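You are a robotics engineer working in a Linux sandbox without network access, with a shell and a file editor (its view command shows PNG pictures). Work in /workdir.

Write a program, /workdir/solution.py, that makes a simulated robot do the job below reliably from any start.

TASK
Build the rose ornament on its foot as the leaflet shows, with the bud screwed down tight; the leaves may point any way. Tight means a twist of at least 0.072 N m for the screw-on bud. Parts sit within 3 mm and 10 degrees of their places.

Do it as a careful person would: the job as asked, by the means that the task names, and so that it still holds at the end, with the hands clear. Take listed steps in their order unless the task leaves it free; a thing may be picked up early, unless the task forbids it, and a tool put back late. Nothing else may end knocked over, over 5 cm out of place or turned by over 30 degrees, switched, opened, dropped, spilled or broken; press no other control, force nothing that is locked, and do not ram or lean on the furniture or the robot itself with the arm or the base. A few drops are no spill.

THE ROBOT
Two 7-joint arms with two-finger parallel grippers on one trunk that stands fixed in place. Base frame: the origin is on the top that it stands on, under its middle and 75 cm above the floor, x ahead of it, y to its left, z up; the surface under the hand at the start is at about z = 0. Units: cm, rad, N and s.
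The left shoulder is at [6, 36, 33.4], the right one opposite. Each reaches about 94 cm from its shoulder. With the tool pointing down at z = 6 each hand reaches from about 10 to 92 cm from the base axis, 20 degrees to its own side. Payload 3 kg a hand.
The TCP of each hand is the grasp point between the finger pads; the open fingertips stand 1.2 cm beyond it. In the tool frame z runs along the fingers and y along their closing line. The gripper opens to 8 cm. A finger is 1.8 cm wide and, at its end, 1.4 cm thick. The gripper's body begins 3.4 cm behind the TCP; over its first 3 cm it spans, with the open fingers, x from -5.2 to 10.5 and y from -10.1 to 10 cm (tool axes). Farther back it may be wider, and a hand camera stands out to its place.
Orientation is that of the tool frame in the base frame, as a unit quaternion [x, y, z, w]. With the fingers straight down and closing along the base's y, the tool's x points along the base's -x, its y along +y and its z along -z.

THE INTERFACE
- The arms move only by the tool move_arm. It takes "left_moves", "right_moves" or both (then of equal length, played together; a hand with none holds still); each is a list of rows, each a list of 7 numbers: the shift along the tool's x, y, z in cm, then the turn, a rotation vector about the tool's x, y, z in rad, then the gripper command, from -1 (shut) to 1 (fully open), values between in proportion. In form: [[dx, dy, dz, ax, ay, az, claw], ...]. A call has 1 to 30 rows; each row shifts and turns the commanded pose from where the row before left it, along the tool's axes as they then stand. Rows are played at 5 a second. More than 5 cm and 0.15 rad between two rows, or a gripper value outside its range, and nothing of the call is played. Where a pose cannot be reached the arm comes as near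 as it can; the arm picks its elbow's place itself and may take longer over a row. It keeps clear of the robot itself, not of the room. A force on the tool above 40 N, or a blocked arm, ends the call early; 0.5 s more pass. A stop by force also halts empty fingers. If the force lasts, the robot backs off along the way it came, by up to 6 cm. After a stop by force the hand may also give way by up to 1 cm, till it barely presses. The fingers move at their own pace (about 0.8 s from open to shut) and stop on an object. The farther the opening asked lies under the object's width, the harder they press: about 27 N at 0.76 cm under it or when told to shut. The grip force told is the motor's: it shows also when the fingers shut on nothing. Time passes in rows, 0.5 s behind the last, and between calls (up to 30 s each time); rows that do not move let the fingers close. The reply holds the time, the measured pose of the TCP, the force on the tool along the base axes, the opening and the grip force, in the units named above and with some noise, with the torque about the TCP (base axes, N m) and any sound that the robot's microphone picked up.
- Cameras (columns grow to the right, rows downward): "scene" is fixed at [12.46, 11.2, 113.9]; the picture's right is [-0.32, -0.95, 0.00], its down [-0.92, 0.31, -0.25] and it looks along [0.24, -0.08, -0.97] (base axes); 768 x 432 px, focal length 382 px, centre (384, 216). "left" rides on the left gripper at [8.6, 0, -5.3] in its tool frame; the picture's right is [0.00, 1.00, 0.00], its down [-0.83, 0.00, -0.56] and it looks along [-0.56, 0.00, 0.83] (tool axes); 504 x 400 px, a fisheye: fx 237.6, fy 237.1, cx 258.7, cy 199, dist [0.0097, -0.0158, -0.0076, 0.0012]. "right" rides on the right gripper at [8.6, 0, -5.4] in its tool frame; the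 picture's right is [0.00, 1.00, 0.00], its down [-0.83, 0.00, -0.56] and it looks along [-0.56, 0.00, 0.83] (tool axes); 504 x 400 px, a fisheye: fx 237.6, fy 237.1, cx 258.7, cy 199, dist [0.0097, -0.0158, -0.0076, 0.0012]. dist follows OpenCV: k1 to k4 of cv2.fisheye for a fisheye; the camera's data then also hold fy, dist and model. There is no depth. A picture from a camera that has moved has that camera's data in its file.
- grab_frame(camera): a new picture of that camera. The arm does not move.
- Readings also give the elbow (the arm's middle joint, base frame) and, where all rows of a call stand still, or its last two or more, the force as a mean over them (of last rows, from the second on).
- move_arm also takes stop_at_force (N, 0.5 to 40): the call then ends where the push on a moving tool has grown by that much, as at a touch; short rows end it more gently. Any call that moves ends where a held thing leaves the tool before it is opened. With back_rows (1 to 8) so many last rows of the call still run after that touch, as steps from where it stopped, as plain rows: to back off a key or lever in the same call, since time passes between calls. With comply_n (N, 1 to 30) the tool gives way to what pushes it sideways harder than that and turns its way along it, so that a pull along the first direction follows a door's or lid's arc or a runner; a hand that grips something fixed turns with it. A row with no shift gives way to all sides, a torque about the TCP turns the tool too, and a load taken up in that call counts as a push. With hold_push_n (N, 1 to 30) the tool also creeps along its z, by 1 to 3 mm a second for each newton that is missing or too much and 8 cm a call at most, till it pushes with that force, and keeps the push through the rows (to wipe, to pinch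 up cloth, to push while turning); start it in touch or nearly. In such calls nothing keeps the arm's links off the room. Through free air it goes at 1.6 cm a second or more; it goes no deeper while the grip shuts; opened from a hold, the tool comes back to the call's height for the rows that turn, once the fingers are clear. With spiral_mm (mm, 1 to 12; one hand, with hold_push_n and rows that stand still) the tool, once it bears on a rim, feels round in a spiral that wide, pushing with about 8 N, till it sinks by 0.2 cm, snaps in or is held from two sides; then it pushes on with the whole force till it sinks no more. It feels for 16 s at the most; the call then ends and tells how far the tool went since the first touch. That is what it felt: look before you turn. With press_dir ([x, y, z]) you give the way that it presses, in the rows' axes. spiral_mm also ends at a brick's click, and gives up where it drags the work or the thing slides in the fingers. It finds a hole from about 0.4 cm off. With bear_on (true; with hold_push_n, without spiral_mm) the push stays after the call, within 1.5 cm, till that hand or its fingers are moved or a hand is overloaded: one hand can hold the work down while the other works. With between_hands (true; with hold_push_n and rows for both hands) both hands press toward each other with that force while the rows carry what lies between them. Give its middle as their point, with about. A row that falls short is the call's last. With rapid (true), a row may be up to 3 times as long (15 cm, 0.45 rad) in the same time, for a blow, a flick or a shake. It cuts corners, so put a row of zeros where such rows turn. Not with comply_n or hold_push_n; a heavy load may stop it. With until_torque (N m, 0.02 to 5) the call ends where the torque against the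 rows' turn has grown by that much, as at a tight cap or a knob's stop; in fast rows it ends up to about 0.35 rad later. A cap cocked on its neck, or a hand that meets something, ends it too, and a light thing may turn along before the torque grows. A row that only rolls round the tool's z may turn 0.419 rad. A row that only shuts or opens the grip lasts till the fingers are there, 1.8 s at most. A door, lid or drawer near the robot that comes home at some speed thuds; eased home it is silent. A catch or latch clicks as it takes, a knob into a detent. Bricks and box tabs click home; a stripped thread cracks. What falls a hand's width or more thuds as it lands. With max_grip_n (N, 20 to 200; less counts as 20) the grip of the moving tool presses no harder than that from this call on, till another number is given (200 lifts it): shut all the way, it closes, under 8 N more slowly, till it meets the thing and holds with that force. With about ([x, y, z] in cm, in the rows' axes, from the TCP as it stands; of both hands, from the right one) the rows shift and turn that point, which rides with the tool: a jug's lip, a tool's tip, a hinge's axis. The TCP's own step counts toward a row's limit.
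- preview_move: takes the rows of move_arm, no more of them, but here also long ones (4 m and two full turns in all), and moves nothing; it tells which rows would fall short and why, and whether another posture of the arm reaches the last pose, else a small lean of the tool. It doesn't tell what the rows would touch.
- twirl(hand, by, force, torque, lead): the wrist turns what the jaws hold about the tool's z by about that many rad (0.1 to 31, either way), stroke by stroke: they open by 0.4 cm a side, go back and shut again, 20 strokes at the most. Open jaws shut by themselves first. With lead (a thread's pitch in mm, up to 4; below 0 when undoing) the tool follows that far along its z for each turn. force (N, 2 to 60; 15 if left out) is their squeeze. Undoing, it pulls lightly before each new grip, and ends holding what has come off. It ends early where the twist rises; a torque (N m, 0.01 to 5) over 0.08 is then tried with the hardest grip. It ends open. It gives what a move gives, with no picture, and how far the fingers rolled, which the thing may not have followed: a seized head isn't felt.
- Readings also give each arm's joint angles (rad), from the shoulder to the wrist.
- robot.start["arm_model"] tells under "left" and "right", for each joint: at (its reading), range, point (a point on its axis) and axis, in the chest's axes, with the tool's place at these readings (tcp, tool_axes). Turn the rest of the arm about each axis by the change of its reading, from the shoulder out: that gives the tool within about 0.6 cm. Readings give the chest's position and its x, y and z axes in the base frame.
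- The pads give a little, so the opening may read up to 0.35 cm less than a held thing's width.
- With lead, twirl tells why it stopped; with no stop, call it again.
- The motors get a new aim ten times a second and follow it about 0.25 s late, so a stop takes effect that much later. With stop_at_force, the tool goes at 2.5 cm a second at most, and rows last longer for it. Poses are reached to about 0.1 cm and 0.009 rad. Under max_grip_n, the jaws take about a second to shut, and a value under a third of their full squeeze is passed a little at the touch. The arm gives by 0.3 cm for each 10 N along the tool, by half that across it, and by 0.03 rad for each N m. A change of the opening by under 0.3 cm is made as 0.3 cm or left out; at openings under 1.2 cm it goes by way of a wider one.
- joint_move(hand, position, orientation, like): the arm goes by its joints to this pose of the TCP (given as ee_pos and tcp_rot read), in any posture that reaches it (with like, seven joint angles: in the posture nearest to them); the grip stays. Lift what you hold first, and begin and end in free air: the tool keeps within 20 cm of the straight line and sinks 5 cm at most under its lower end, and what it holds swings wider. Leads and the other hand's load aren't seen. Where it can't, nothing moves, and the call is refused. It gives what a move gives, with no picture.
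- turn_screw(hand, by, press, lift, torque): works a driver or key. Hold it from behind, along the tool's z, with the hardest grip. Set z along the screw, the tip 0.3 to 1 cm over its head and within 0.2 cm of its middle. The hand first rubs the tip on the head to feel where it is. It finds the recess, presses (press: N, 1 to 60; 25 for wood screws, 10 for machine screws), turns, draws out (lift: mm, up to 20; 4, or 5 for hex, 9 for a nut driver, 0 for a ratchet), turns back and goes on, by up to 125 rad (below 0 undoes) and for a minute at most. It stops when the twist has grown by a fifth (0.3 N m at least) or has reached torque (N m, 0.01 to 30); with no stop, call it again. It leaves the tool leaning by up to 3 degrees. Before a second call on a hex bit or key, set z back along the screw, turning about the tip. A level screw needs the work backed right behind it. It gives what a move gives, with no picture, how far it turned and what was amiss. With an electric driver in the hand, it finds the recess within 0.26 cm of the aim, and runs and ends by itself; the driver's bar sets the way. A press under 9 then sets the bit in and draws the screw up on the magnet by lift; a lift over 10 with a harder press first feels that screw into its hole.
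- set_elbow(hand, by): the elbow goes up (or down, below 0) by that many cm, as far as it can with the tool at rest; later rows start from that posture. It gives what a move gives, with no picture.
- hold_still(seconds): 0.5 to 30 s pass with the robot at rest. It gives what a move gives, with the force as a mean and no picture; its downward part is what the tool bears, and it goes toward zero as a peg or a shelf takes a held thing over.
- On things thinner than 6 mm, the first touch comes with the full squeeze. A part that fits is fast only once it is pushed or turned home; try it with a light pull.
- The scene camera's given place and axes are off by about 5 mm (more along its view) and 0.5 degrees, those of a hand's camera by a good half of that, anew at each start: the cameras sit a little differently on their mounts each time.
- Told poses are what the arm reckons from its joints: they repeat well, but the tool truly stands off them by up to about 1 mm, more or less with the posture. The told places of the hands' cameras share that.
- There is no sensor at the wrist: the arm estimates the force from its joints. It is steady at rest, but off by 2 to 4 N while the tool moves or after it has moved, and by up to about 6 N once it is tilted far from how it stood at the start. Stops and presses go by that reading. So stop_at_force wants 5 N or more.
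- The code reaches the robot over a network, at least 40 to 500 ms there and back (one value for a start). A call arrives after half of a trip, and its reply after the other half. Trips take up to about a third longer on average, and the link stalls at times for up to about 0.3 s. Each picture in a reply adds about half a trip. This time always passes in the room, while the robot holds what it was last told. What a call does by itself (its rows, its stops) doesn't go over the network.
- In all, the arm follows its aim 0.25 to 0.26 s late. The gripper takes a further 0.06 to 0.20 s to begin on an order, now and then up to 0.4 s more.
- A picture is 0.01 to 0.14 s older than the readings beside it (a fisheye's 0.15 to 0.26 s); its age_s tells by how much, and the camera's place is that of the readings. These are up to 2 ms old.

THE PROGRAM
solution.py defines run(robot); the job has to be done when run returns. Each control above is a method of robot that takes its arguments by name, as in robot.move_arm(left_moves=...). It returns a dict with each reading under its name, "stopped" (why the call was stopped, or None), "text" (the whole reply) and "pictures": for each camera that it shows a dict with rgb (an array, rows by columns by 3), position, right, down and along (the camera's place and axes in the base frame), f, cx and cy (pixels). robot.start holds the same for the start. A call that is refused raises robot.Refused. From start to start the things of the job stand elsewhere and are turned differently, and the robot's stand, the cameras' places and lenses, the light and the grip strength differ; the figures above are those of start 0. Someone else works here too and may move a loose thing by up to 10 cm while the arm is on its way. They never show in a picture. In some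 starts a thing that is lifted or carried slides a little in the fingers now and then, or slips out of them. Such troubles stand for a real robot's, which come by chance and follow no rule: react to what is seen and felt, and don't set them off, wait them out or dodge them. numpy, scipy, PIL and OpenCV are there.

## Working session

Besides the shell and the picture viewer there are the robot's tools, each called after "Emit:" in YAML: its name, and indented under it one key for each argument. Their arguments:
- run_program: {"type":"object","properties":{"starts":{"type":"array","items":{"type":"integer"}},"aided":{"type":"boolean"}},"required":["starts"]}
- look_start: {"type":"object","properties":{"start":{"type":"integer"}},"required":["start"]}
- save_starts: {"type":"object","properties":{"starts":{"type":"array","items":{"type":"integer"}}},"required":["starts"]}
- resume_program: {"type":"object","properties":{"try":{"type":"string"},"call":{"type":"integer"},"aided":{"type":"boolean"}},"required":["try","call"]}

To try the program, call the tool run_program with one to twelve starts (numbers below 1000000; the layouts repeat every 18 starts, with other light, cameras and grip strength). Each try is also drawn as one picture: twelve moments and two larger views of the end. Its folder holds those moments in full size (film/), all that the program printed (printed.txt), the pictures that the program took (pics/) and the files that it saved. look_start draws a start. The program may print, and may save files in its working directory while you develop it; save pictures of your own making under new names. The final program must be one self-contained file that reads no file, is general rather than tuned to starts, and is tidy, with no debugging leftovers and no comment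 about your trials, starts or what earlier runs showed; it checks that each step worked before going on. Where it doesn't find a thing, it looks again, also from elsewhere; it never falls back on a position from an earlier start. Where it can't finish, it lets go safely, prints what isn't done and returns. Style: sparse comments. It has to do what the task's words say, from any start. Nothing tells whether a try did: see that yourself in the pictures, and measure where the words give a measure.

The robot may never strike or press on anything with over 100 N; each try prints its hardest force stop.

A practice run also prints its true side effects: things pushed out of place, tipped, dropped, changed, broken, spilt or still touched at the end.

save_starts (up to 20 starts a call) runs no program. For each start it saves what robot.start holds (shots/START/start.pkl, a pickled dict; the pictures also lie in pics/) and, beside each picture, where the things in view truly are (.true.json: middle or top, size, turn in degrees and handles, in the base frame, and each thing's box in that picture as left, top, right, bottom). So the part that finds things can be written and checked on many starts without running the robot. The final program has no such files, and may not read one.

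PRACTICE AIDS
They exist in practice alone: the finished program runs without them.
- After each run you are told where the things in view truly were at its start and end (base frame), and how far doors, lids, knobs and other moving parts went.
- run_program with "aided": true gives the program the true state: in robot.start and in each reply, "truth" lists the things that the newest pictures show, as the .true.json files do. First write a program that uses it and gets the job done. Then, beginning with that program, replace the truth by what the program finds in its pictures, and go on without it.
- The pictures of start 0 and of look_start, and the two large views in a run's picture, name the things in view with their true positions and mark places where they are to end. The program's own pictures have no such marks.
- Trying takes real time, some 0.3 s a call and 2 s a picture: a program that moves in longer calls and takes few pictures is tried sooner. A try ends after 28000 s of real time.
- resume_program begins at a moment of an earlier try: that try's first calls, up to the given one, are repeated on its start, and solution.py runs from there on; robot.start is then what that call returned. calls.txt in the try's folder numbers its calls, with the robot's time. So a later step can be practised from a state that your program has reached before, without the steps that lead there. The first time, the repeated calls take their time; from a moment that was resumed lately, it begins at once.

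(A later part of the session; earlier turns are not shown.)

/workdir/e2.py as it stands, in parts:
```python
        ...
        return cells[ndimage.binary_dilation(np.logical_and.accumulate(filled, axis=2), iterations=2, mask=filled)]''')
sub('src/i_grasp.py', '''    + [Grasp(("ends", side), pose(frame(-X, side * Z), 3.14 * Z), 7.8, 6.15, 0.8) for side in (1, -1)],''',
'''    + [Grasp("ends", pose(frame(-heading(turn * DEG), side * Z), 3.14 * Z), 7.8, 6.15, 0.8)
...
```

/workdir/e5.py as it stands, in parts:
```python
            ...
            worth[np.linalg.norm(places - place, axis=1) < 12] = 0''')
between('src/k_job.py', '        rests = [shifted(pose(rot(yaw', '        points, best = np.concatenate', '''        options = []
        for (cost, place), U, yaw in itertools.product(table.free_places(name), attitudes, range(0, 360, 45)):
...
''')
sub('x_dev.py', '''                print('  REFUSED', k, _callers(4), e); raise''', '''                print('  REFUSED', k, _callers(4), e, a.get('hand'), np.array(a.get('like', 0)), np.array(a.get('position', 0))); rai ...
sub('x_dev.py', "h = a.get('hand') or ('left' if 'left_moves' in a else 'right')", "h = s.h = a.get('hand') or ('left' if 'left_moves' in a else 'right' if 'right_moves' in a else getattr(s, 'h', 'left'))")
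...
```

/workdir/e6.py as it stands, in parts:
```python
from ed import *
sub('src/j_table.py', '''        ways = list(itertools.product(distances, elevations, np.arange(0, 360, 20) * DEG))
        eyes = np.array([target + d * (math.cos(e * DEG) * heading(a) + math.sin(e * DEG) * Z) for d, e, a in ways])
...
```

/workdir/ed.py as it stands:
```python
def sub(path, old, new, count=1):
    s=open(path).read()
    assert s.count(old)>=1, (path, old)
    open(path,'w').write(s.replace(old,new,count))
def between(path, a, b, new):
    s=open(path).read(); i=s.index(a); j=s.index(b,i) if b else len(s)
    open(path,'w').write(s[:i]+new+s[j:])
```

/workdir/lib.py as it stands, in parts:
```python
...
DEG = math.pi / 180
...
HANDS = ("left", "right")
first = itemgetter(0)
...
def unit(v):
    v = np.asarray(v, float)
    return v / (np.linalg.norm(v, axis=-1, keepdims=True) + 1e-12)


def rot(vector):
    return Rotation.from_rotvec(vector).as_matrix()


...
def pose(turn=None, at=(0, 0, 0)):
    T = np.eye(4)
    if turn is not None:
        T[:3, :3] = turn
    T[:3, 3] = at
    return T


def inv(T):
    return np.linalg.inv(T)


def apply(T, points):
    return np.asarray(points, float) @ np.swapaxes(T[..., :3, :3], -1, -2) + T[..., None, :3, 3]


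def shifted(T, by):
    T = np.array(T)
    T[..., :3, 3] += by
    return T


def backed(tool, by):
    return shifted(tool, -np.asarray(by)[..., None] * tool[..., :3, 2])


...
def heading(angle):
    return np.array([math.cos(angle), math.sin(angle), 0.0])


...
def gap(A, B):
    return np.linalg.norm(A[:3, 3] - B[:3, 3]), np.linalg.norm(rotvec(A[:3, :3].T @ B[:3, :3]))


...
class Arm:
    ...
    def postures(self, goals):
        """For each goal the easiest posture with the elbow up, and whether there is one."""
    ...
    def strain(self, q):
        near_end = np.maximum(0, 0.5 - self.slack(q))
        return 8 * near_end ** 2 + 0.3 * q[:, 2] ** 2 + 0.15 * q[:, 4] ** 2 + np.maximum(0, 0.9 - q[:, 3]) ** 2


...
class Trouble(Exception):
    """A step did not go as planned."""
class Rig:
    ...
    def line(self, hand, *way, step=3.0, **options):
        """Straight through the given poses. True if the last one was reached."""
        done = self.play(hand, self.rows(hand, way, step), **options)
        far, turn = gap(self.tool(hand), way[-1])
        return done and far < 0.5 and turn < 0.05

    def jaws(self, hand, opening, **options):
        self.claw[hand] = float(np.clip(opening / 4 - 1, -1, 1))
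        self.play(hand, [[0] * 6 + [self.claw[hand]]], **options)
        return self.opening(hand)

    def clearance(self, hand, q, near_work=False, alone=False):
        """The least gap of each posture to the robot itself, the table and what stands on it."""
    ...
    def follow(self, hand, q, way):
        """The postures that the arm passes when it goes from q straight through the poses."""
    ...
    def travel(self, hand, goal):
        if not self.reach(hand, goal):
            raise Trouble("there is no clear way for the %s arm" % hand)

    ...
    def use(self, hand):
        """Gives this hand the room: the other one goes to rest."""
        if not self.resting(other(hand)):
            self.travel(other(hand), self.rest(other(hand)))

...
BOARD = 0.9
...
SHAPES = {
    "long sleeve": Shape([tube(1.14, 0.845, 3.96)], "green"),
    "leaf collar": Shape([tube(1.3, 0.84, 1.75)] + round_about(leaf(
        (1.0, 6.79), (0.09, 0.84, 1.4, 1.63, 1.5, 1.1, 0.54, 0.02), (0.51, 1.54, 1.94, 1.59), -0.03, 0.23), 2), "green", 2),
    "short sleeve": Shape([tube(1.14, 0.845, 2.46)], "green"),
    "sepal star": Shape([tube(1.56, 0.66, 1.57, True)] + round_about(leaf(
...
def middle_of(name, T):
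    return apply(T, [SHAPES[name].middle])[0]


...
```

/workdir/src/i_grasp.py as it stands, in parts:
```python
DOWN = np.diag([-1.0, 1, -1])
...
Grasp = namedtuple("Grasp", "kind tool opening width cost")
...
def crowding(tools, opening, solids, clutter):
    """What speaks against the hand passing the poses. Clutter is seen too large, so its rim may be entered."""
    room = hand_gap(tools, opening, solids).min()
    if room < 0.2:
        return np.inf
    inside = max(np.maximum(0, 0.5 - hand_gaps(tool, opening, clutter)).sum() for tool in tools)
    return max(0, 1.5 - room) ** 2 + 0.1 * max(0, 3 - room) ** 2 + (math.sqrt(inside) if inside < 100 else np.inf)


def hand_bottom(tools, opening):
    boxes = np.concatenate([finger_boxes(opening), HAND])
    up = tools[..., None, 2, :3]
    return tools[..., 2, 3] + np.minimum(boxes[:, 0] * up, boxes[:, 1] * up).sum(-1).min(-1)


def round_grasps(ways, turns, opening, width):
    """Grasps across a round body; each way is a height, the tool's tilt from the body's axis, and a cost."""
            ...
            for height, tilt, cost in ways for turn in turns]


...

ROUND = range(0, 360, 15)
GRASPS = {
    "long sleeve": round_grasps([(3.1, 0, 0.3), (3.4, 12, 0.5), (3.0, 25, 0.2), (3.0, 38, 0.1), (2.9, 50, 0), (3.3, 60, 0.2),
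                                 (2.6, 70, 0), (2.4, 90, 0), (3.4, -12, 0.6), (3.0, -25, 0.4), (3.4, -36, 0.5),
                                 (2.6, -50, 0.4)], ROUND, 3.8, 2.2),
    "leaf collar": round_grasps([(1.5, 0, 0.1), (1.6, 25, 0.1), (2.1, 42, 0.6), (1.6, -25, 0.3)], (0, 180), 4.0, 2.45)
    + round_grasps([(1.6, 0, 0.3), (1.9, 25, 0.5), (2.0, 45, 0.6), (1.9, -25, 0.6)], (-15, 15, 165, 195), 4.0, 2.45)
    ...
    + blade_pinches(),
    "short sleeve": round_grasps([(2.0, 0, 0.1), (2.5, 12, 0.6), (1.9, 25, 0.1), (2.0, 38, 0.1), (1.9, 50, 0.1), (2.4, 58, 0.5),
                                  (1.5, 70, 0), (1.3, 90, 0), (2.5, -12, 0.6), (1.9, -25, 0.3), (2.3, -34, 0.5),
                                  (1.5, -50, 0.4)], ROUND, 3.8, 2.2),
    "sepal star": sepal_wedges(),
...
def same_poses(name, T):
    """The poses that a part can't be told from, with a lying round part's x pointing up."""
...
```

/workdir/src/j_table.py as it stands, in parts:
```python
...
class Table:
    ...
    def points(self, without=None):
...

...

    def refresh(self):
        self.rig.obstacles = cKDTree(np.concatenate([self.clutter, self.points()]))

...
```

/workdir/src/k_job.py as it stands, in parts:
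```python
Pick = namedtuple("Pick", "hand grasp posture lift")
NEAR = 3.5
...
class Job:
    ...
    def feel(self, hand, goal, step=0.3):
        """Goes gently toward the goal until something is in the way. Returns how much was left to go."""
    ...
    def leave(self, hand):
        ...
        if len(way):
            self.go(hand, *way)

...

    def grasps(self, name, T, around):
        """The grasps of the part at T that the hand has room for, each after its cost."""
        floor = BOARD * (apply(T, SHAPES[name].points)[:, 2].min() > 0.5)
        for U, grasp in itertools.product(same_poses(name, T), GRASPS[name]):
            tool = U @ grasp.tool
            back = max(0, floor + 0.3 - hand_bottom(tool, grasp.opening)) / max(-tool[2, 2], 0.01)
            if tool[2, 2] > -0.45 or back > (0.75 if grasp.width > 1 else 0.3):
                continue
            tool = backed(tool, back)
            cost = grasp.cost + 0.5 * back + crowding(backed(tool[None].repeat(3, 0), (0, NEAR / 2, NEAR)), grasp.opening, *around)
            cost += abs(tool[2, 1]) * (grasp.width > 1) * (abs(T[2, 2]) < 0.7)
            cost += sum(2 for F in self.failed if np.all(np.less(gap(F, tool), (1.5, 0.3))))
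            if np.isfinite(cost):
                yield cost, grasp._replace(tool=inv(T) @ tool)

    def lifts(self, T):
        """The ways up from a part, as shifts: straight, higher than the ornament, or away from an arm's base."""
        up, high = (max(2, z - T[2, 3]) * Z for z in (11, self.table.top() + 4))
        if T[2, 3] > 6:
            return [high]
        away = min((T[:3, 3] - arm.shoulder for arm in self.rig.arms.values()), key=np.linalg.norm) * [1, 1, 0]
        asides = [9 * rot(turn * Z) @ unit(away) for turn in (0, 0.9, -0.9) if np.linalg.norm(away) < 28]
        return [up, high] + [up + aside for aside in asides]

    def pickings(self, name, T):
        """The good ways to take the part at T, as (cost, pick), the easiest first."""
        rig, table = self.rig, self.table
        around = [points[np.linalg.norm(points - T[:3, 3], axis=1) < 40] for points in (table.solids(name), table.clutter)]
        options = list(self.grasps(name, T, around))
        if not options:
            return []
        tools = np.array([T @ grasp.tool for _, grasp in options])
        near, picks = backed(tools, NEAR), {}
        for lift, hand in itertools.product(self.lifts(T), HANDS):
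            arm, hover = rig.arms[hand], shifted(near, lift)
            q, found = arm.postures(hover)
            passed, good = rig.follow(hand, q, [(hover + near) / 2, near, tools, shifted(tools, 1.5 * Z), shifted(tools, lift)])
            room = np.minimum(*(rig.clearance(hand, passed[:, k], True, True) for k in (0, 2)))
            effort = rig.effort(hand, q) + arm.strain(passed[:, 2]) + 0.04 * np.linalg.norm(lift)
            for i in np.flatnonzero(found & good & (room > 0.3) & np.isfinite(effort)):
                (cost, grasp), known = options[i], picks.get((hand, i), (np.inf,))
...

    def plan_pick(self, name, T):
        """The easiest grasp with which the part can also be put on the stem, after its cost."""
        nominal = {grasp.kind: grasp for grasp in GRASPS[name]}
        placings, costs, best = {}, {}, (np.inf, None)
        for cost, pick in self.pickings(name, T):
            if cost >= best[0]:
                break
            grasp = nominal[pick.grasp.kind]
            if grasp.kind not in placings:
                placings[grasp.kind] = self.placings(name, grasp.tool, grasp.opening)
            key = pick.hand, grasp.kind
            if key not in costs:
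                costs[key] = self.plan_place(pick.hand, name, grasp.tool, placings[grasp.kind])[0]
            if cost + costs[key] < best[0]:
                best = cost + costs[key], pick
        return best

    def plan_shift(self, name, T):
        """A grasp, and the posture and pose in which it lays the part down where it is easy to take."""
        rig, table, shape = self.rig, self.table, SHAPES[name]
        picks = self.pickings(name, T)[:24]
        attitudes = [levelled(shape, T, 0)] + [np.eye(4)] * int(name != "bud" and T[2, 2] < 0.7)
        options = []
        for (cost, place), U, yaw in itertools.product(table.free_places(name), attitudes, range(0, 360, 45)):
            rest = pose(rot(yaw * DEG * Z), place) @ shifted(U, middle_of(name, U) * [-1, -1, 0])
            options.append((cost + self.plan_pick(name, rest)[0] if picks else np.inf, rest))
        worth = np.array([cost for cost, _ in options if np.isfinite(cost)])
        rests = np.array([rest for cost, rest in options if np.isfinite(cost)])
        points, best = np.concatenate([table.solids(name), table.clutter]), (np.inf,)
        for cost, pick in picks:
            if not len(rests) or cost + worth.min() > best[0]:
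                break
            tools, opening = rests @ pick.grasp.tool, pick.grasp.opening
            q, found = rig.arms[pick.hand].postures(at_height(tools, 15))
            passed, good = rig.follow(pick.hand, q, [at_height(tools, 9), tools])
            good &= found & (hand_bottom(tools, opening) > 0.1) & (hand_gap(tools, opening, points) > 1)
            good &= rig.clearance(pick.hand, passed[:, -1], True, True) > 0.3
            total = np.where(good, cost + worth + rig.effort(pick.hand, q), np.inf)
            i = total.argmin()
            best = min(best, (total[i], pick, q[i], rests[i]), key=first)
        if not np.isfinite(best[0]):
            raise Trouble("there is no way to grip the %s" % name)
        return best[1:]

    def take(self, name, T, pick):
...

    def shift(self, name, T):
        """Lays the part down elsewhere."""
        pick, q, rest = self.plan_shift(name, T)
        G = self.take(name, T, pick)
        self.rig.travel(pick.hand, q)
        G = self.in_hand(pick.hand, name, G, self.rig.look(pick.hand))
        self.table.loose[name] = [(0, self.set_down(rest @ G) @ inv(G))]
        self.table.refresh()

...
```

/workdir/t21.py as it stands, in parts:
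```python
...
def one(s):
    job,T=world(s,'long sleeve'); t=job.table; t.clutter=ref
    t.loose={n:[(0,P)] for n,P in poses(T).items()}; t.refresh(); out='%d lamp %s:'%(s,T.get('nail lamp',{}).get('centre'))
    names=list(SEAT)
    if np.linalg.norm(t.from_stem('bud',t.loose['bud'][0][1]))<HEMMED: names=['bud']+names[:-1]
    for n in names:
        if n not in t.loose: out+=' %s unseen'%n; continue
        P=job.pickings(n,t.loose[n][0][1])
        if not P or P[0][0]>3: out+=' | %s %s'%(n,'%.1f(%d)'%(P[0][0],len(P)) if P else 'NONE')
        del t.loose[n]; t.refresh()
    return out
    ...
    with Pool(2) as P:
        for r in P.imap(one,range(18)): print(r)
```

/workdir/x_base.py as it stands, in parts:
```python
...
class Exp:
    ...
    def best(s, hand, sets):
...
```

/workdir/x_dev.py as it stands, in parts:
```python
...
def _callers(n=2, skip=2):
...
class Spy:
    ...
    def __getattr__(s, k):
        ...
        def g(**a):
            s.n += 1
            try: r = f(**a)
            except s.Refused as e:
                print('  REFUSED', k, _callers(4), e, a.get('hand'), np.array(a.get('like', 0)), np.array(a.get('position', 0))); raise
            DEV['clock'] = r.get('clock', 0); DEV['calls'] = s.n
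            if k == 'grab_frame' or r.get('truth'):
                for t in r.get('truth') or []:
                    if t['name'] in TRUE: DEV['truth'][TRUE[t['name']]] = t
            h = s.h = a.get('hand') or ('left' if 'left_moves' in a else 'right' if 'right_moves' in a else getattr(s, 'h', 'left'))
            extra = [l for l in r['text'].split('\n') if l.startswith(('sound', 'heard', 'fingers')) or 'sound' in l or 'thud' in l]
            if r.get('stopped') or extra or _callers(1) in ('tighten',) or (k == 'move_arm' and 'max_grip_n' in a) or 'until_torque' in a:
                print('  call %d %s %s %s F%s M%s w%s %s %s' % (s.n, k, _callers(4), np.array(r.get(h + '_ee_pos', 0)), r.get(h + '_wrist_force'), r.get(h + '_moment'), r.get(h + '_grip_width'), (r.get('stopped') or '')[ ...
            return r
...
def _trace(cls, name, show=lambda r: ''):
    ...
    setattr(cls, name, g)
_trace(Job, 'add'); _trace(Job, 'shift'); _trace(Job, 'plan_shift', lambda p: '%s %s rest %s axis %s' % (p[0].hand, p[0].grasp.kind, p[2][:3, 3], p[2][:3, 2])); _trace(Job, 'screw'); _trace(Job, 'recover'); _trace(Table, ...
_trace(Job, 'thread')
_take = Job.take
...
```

```bash
cd /workdir && python3 - <<'E'
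from ed import *
sub('src/i_grasp.py','''[(3.1, 0, 0.3), (3.4, 12, 0.5), (3.0, 25, 0.2), (3.0, 38, 0.1), (2.9, 50, 0), (3.3, 60, 0.2),
                                 (2.6, 70, 0), (2.4, 90, 0), (3.4, -12, 0.6), (3.0, -25, 0.4), (3.4, -36, 0.5),
                                 (2.6, -50, 0.4)], ROUND, 3.8, 2.2),''','''[(3.1, 0, 0.3), (3.0, 25, 0.2), (3.0, 38, 0.1), (2.9, 50, 0), (2.6, 70, 0), (2.4, 90, 0),
                                 (3.0, -25, 0.4), (2.6, -50, 0.4)], ROUND, 3.8, 2.2)
    + round_grasps([(3.85, 58, 0.8), (3.95, -39, 0.8)], range(0, 360, 6), 3.4, 2.2),''')
sub('src/i_grasp.py','''[(2.0, 0, 0.1), (2.5, 12, 0.6), (1.9, 25, 0.1), (2.0, 38, 0.1), (1.9, 50, 0.1), (2.4, 58, 0.5),
                                  (1.5, 70, 0), (1.3, 90, 0), (2.5, -12, 0.6), (1.9, -25, 0.3), (2.3, -34, 0.5),
                                  (1.5, -50, 0.4)], ROUND, 3.8, 2.2),''','''[(2.0, 0, 0.1), (1.9, 25, 0.1), (2.0, 38, 0.1), (1.9, 50, 0.1), (1.5, 70, 0), (1.3, 90, 0),
                                  (1.9, -25, 0.3), (1.5, -50, 0.4)], ROUND, 3.8, 2.2)
    + round_grasps([(2.4, 58, 0.7), (2.4, -33, 0.7)], range(0, 360, 6), 3.4, 2.2),''')
sub('src/i_grasp.py','if inside < 100 else','if inside < 25 else')
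sub('src/i_grasp.py','''ROUND = range''','''def touches():
    """Poses of the open hand with the lowest edge of one fingertip at the origin."""
    leans = [(-X, 20), (-X, 40), (-X, 55), (Y, 20), (Y, 45), (Y, -25)]
    for (axis, lean), side, turn in itertools.product(leans, (1, -1), range(0, 360, 10)):
        turned = rot(turn * DEG * Z) @ DOWN @ rot(lean * DEG * axis * [-side, 1, 1])
        edge = np.array([0, 4.73 * side, 1.2]) - [0.9, 0.73, 0] * np.sign(turned[2].round(6))
        yield pose(turned, -turned @ edge)


ROUND = range''')
between('src/k_job.py','    def grasps(','    def plan_pick(','''    def grasps(self, name, T, around):
        """The grasps of the part at T that the hand has room for, each after its cost."""
        floor = BOARD * (apply(T, SHAPES[name].points)[:, 2].min() > 0.5)
        for U, grasp in itertools.product(same_poses(name, T), GRASPS[name]):
            tool = U @ grasp.tool
            back = max(0, floor + 0.3 - hand_bottom(tool, grasp.opening)) / max(-tool[2, 2], 0.01)
            if tool[2, 2] > -0.45 or back > (0.75 if grasp.width > 1 else 0.3):
                continue
            tool = backed(tool, back)
            way = np.array([backed(tool, by) for by in (0, NEAR / 2, NEAR)])
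            cost = grasp.cost + 0.5 * back + crowding(way, grasp.opening, *around) + self.mistrust(tool)
            cost += abs(tool[2, 1]) * (grasp.width > 1) * (abs(T[2, 2]) < 0.7)
            if np.isfinite(cost):
                yield cost, grasp._replace(tool=inv(T) @ tool)

    def mistrust(self, tool):
        return sum(2 for failed in self.failed if np.all(np.less(gap(failed, tool), (1.5, 0.3))))

    def lifts(self, T):
        """The ways up from a part, as shifts: straight, higher than the ornament, or away from an arm's base."""
        up, high = (max(2, z - T[2, 3]) * Z for z in (11, self.table.top() + 4))
        if T[2, 3] > 6:
            return [high]
        away = min((T[:3, 3] - arm.shoulder for arm in self.rig.arms.values()), key=np.linalg.norm) * [1, 1, 0]
        asides = [9 * rot(turn * Z) @ unit(away) for turn in (0, 0.9, -0.9) if np.linalg.norm(away) < 28]
        return [up, high] + [up + aside for aside in asides]

    def reachings(self, T, options, around):
        """Which arm can carry out each option: a cost, a grasp and three poses to pass. The easiest come first."""
        if not options:
            return []
        rig, picks = self.rig, {}
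        near, tools, ends = np.swapaxes([way for _, _, way in options], 0, 1)
        for lift, hand in itertools.product(self.lifts(T), HANDS):
            arm, hover = rig.arms[hand], shifted(near, lift)
            q, found = arm.postures(hover)
            passed, good = rig.follow(hand, q, [(hover + near) / 2, near, tools, ends, shifted(ends, lift)])
            room = np.min([rig.clearance(hand, passed[:, k], True, True) for k in (0, 2, 3)], 0)
            effort = rig.effort(hand, q) + arm.strain(passed[:, 2]) + 0.04 * np.linalg.norm(lift)
            for i in np.flatnonzero(found & good & (room > 0.3) & np.isfinite(effort)):
                (cost, grasp, _), known = options[i], picks.get((hand, i), (np.inf,))
                if cost + effort[i] < known[0]:
                    way = np.array([shifted(P, share * lift) for P in (near[i], ends[i]) for share in (0.3, 0.65, 1)])
                    cost += effort[i] + 0.5 * crowding(way, grasp.opening, *around)
                    picks[hand, i] = min(known, (cost, Pick(hand, grasp, q[i], lift)), key=first)
        picks = sorted(picks.values(), key=first)
        return [pick for pick in picks if pick[0] < picks[0][0] + 4]

    def pickings(self, name, T):
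        """The good ways to take the part at T, as (cost, pick)."""
        around = self.table.around(name, T)
        options = [(cost, grasp, [backed(T @ grasp.tool, NEAR), T @ grasp.tool, shifted(T @ grasp.tool, 1.5 * Z)])
                   for cost, grasp in self.grasps(name, T, around)]
        return self.reachings(T, options, around)

    def plan_drag(self, name, T):
        """A fingertip's touch on top of the part, whose kind is the shift that draws it to where there is room."""
        solids, clutter = around = self.table.around(name, T)
        cloud, middle = apply(T, SHAPES[name].cloud), middle_of(name, T) * [1, 1, 0]
        central = np.linalg.norm(cloud[:, :2] - middle[:2], axis=1) < 1.7
        top, others = middle + cloud[central, 2].max() * Z, cKDTree(np.concatenate(around)[:, :2])
        shifts = []
        for far, turn in itertools.product((4.5, 9)[:1 + (cloud[:, 2].min() > 0.5)], range(0, 360, 20)):
            by = far * heading(turn * DEG)
            rooms = others.query((cloud + np.linspace(0, 1, 8)[:, None, None] * by)[..., :2])[0].min(1)
            if rooms.min() > min(0.8, rooms[0] - 0.1):
                cost = min((cost for cost, _ in self.grasps(name, shifted(T, by), around)), default=6)
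                shifts.append((cost - 0.3 * rooms[-1] + 0.1 * far, by))
        around, options = (np.concatenate([solids, cloud[~central]]), clutter), []
        for (cost, by), touch in itertools.product(sorted(shifts, key=first)[:6], touches()):
            tool = shifted(touch, top - 0.5 * unit(by))
            way = np.array([shifted(tool, 2 * Z), tool, shifted(tool, by / 2), shifted(tool, by)])
            if hand_bottom(tool, 8) > BOARD + 0.4 and np.isfinite(cost := cost + crowding(way[1:2], 8, *around)):
                cost += crowding(way, 8, *around) + self.mistrust(tool)
                options.append((cost, Grasp(by, inv(T) @ tool, 8, 8, 0), way[[0, 1, 3]]))
        picks = self.reachings(T, sorted((option for option in options if np.isfinite(option[0])), key=first)[:300], around)
        if not picks:
            raise Trouble("there is no way to get at the %s" % name)
        return picks[0][1]

''')
sub('src/j_table.py','''    def refresh(self):''','''    def around(self, name, T):
        """The solids and the clutter near a part."""
        return [points[np.linalg.norm(points - T[:3, 3], axis=1) < 42] for points in (self.solids(name), self.clutter)]

    def refresh(self):''')
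sub('src/k_job.py','''        if not np.isfinite(best[0]):
            raise Trouble("there is no way to grip the %s" % name)
        return best[1:]
''','''        return best[1:]
''')
sub('src/k_job.py','''        picks = self.pickings(name, T)[:24]
''','''        picks = self.pickings(name, T)[:24]
        if not picks:
            return ()
''')
sub('src/k_job.py','self.plan_pick(name, rest)[0] if picks else np.inf, rest)','self.plan_pick(name, rest)[0], rest)')
sub('src/k_job.py','''    def shift(self, name, T):
        """Lays the part down elsewhere."""
        pick, q, rest = self.plan_shift(name, T)
''','''    def drag(self, name, T):
        """Draws a part that can't be gripped out of its corner, with a fingertip on its top."""
        rig, (hand, touch, posture, lift) = self.rig, self.plan_drag(name, T)
        tool, by = T @ touch.tool, touch.kind
        self.failed.append(tool)
        rig.use(hand)
        rig.travel(hand, posture)
        rig.jaws(hand, 8)
        self.way_out[hand] = [shifted(tool, 2 * Z), rig.tool(hand)]
        if self.feel(hand, shifted(tool, 2 * Z), 0.5) > 0.5 or not 0.2 < self.feel(hand, shifted(tool, -0.8 * Z), 0.2) < 1.5:
            raise Trouble("the fingertip does not get on the %s" % name)
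        tool = shifted(rig.tool(hand), -0.15 * Z)
        rig.line(hand, tool, shifted(tool, by), step=0.4, stop_at_force=20)
        self.way_out[hand] = [shifted(rig.tool(hand), 1.5 * Z), shifted(rig.tool(hand), lift)]
        self.table.loose[name] = [(0, shifted(T, (rig.tool(hand) - tool)[:3, 3] * [1, 1, 0]))]
        self.table.refresh()
        self.leave(hand)

    def shift(self, name, T):
        """Lays the part down elsewhere."""
        if not (plan := self.plan_shift(name, T)):
            return self.drag(name, T)
        pick, q, rest = plan
''')
sub('x_dev.py',"lambda p: '%s %s rest %s axis %s' %","lambda p: p and '%s %s rest %s axis %s' %")
sub('x_dev.py',"_trace(Job, 'thread')","_trace(Job, 'thread'); _trace(Job, 'plan_drag', lambda p: '%s by %s lift %s q %s' % (p.hand, p.grasp.kind, p.lift, p.posture))")
sub('x_dev.py',"_callers(1) in ('tighten',)","_callers(1) in ('tighten',) or 'drag' in _callers(4)")
sub('t21.py',"        del t.loose[n]","""        if not P:
            t0=time.time()
            try: p=job.plan_drag(n,t.loose[n][0][1]); W=t.loose[n][0][1]@p.grasp.tool; out+=' drag %s by %s z %s y %s lift %s %.0fs'%(p.hand,p.grasp.kind,W[:3,2],W[:3,1],p.lift,time.time()-t0)
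            except Trouble as e: out+=' '+str(e)
        del t.loose[n]""")
sub('t21.py',"range(18)","[int(a) for a in sys.argv[1:]] or range(18)")
E
./mk.sh; time python3 t21.py 1 5 7 10 13 15 17
```

```text
1 lamp [24.9, -56.4, 5.0]: | leaf collar 4.0(2) | short sleeve NONE there is no way to get at the short sleeve
5 lamp None: | long sleeve 4.5(1)
7 lamp None: | long sleeve 3.6(6)
10 lamp None: sepal star unseen | bud NONE drag left by [4.5  7.79 0.  ] z [-0.   -0.71 -0.71] y [-1.  0.  0.] lift [0.  0.  8.5] 11s
13 lamp None: | short sleeve 8.5(2) sepal star unseen
15 lamp None: | short sleeve NONE drag left by [4.23 1.54 0.  ] z [-0.56 -0.32 -0.77] y [ 0.66  0.38 -0.64] lift [ 7.18  5.43 10.1 ] 19s | bud 4.9(5)
17 lamp None: | bud NONE drag left by [6.89 5.79 0.  ] z [-0.   -0.71 -0.71] y [-1.  0.  0.] lift [7.13 5.49 8.5 ] 16s
real	1m4.799s
user	2m0.393s
sys	0m0.247s
```

```bash
cd /workdir && ls && wc -l src/*.py x_dev.py && cat mk.sh lg.sh
```

```text
__pycache__
ba.py
ba1.pkl
ba_init.pkl
ba_init.py
base.py
bound.pkl
build_data.py
close.pkl
data.py
dv.py
e1.py
e2.py
e3.py
e4.py
e5.py
e6.py
ed.py
k_job_v1.bak
lg.sh
lib.py
lib_old.py
m0.png
m1.png
m2.png
mk.sh
pics
rb.py
runs
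shapes0.py
shots
solution.py
src
start0
t1.py
t10.py
t11.py
t12.py
t13.py
t14.py
t15.py
t16.py
t17.py
t18.py
t19.py
t2.py
t20.py
t21.py
t22.py
t23.py
t3.py
t4.py
t5.py
t6.py
t7.py
t8.py
t9.py
t_bud0.py
t_close.py
t_col.py
t_end.py
t_find.py
t_fing.py
t_fit0.py
t_kin.py
t_ov.py
t_plan.py
t_rank.py
t_show.py
t_stem0.py
t_sv.py
t_yaw.py
truth.py
truths.txt
viz.py
x_base.py
x_data.py
x_dev.py
x_hand.py
x_phys.py
x_phys2.py
x_prev.py
x_probe.py
x_ref.py
x_res.py
x_screw.py
x_tol.py
x_wedge.py
  106 src/a_geo.py
  105 src/b_kin.py
  126 src/c_cam.py
  210 src/d_rig.py
  157 src/e_shape.py
  167 src/f_fit.py
   32 src/g_parts.py
  128 src/h_survey.py
  118 src/i_grasp.py
  220 src/j_table.py
  477 src/k_job.py
   95 x_dev.py
 1941 total
cat src/[a-z]_*.py > lib.py
for r in runs/$1*; do echo "== $r thread-retries: $(grep -ac 'in_hand<thread' $r/log.txt) refused: $(grep -ac REFUSED $r/log.txt) $(grep -a '^END' $r/log.txt | cut -c1-22)"; grep -an "^Trouble\|^shift\|^screw\|^Not\|^The\|Error\|heard" $r/log.txt | sed 's/ F\[.*\] w/ w/' | cut -c1-140; done
```

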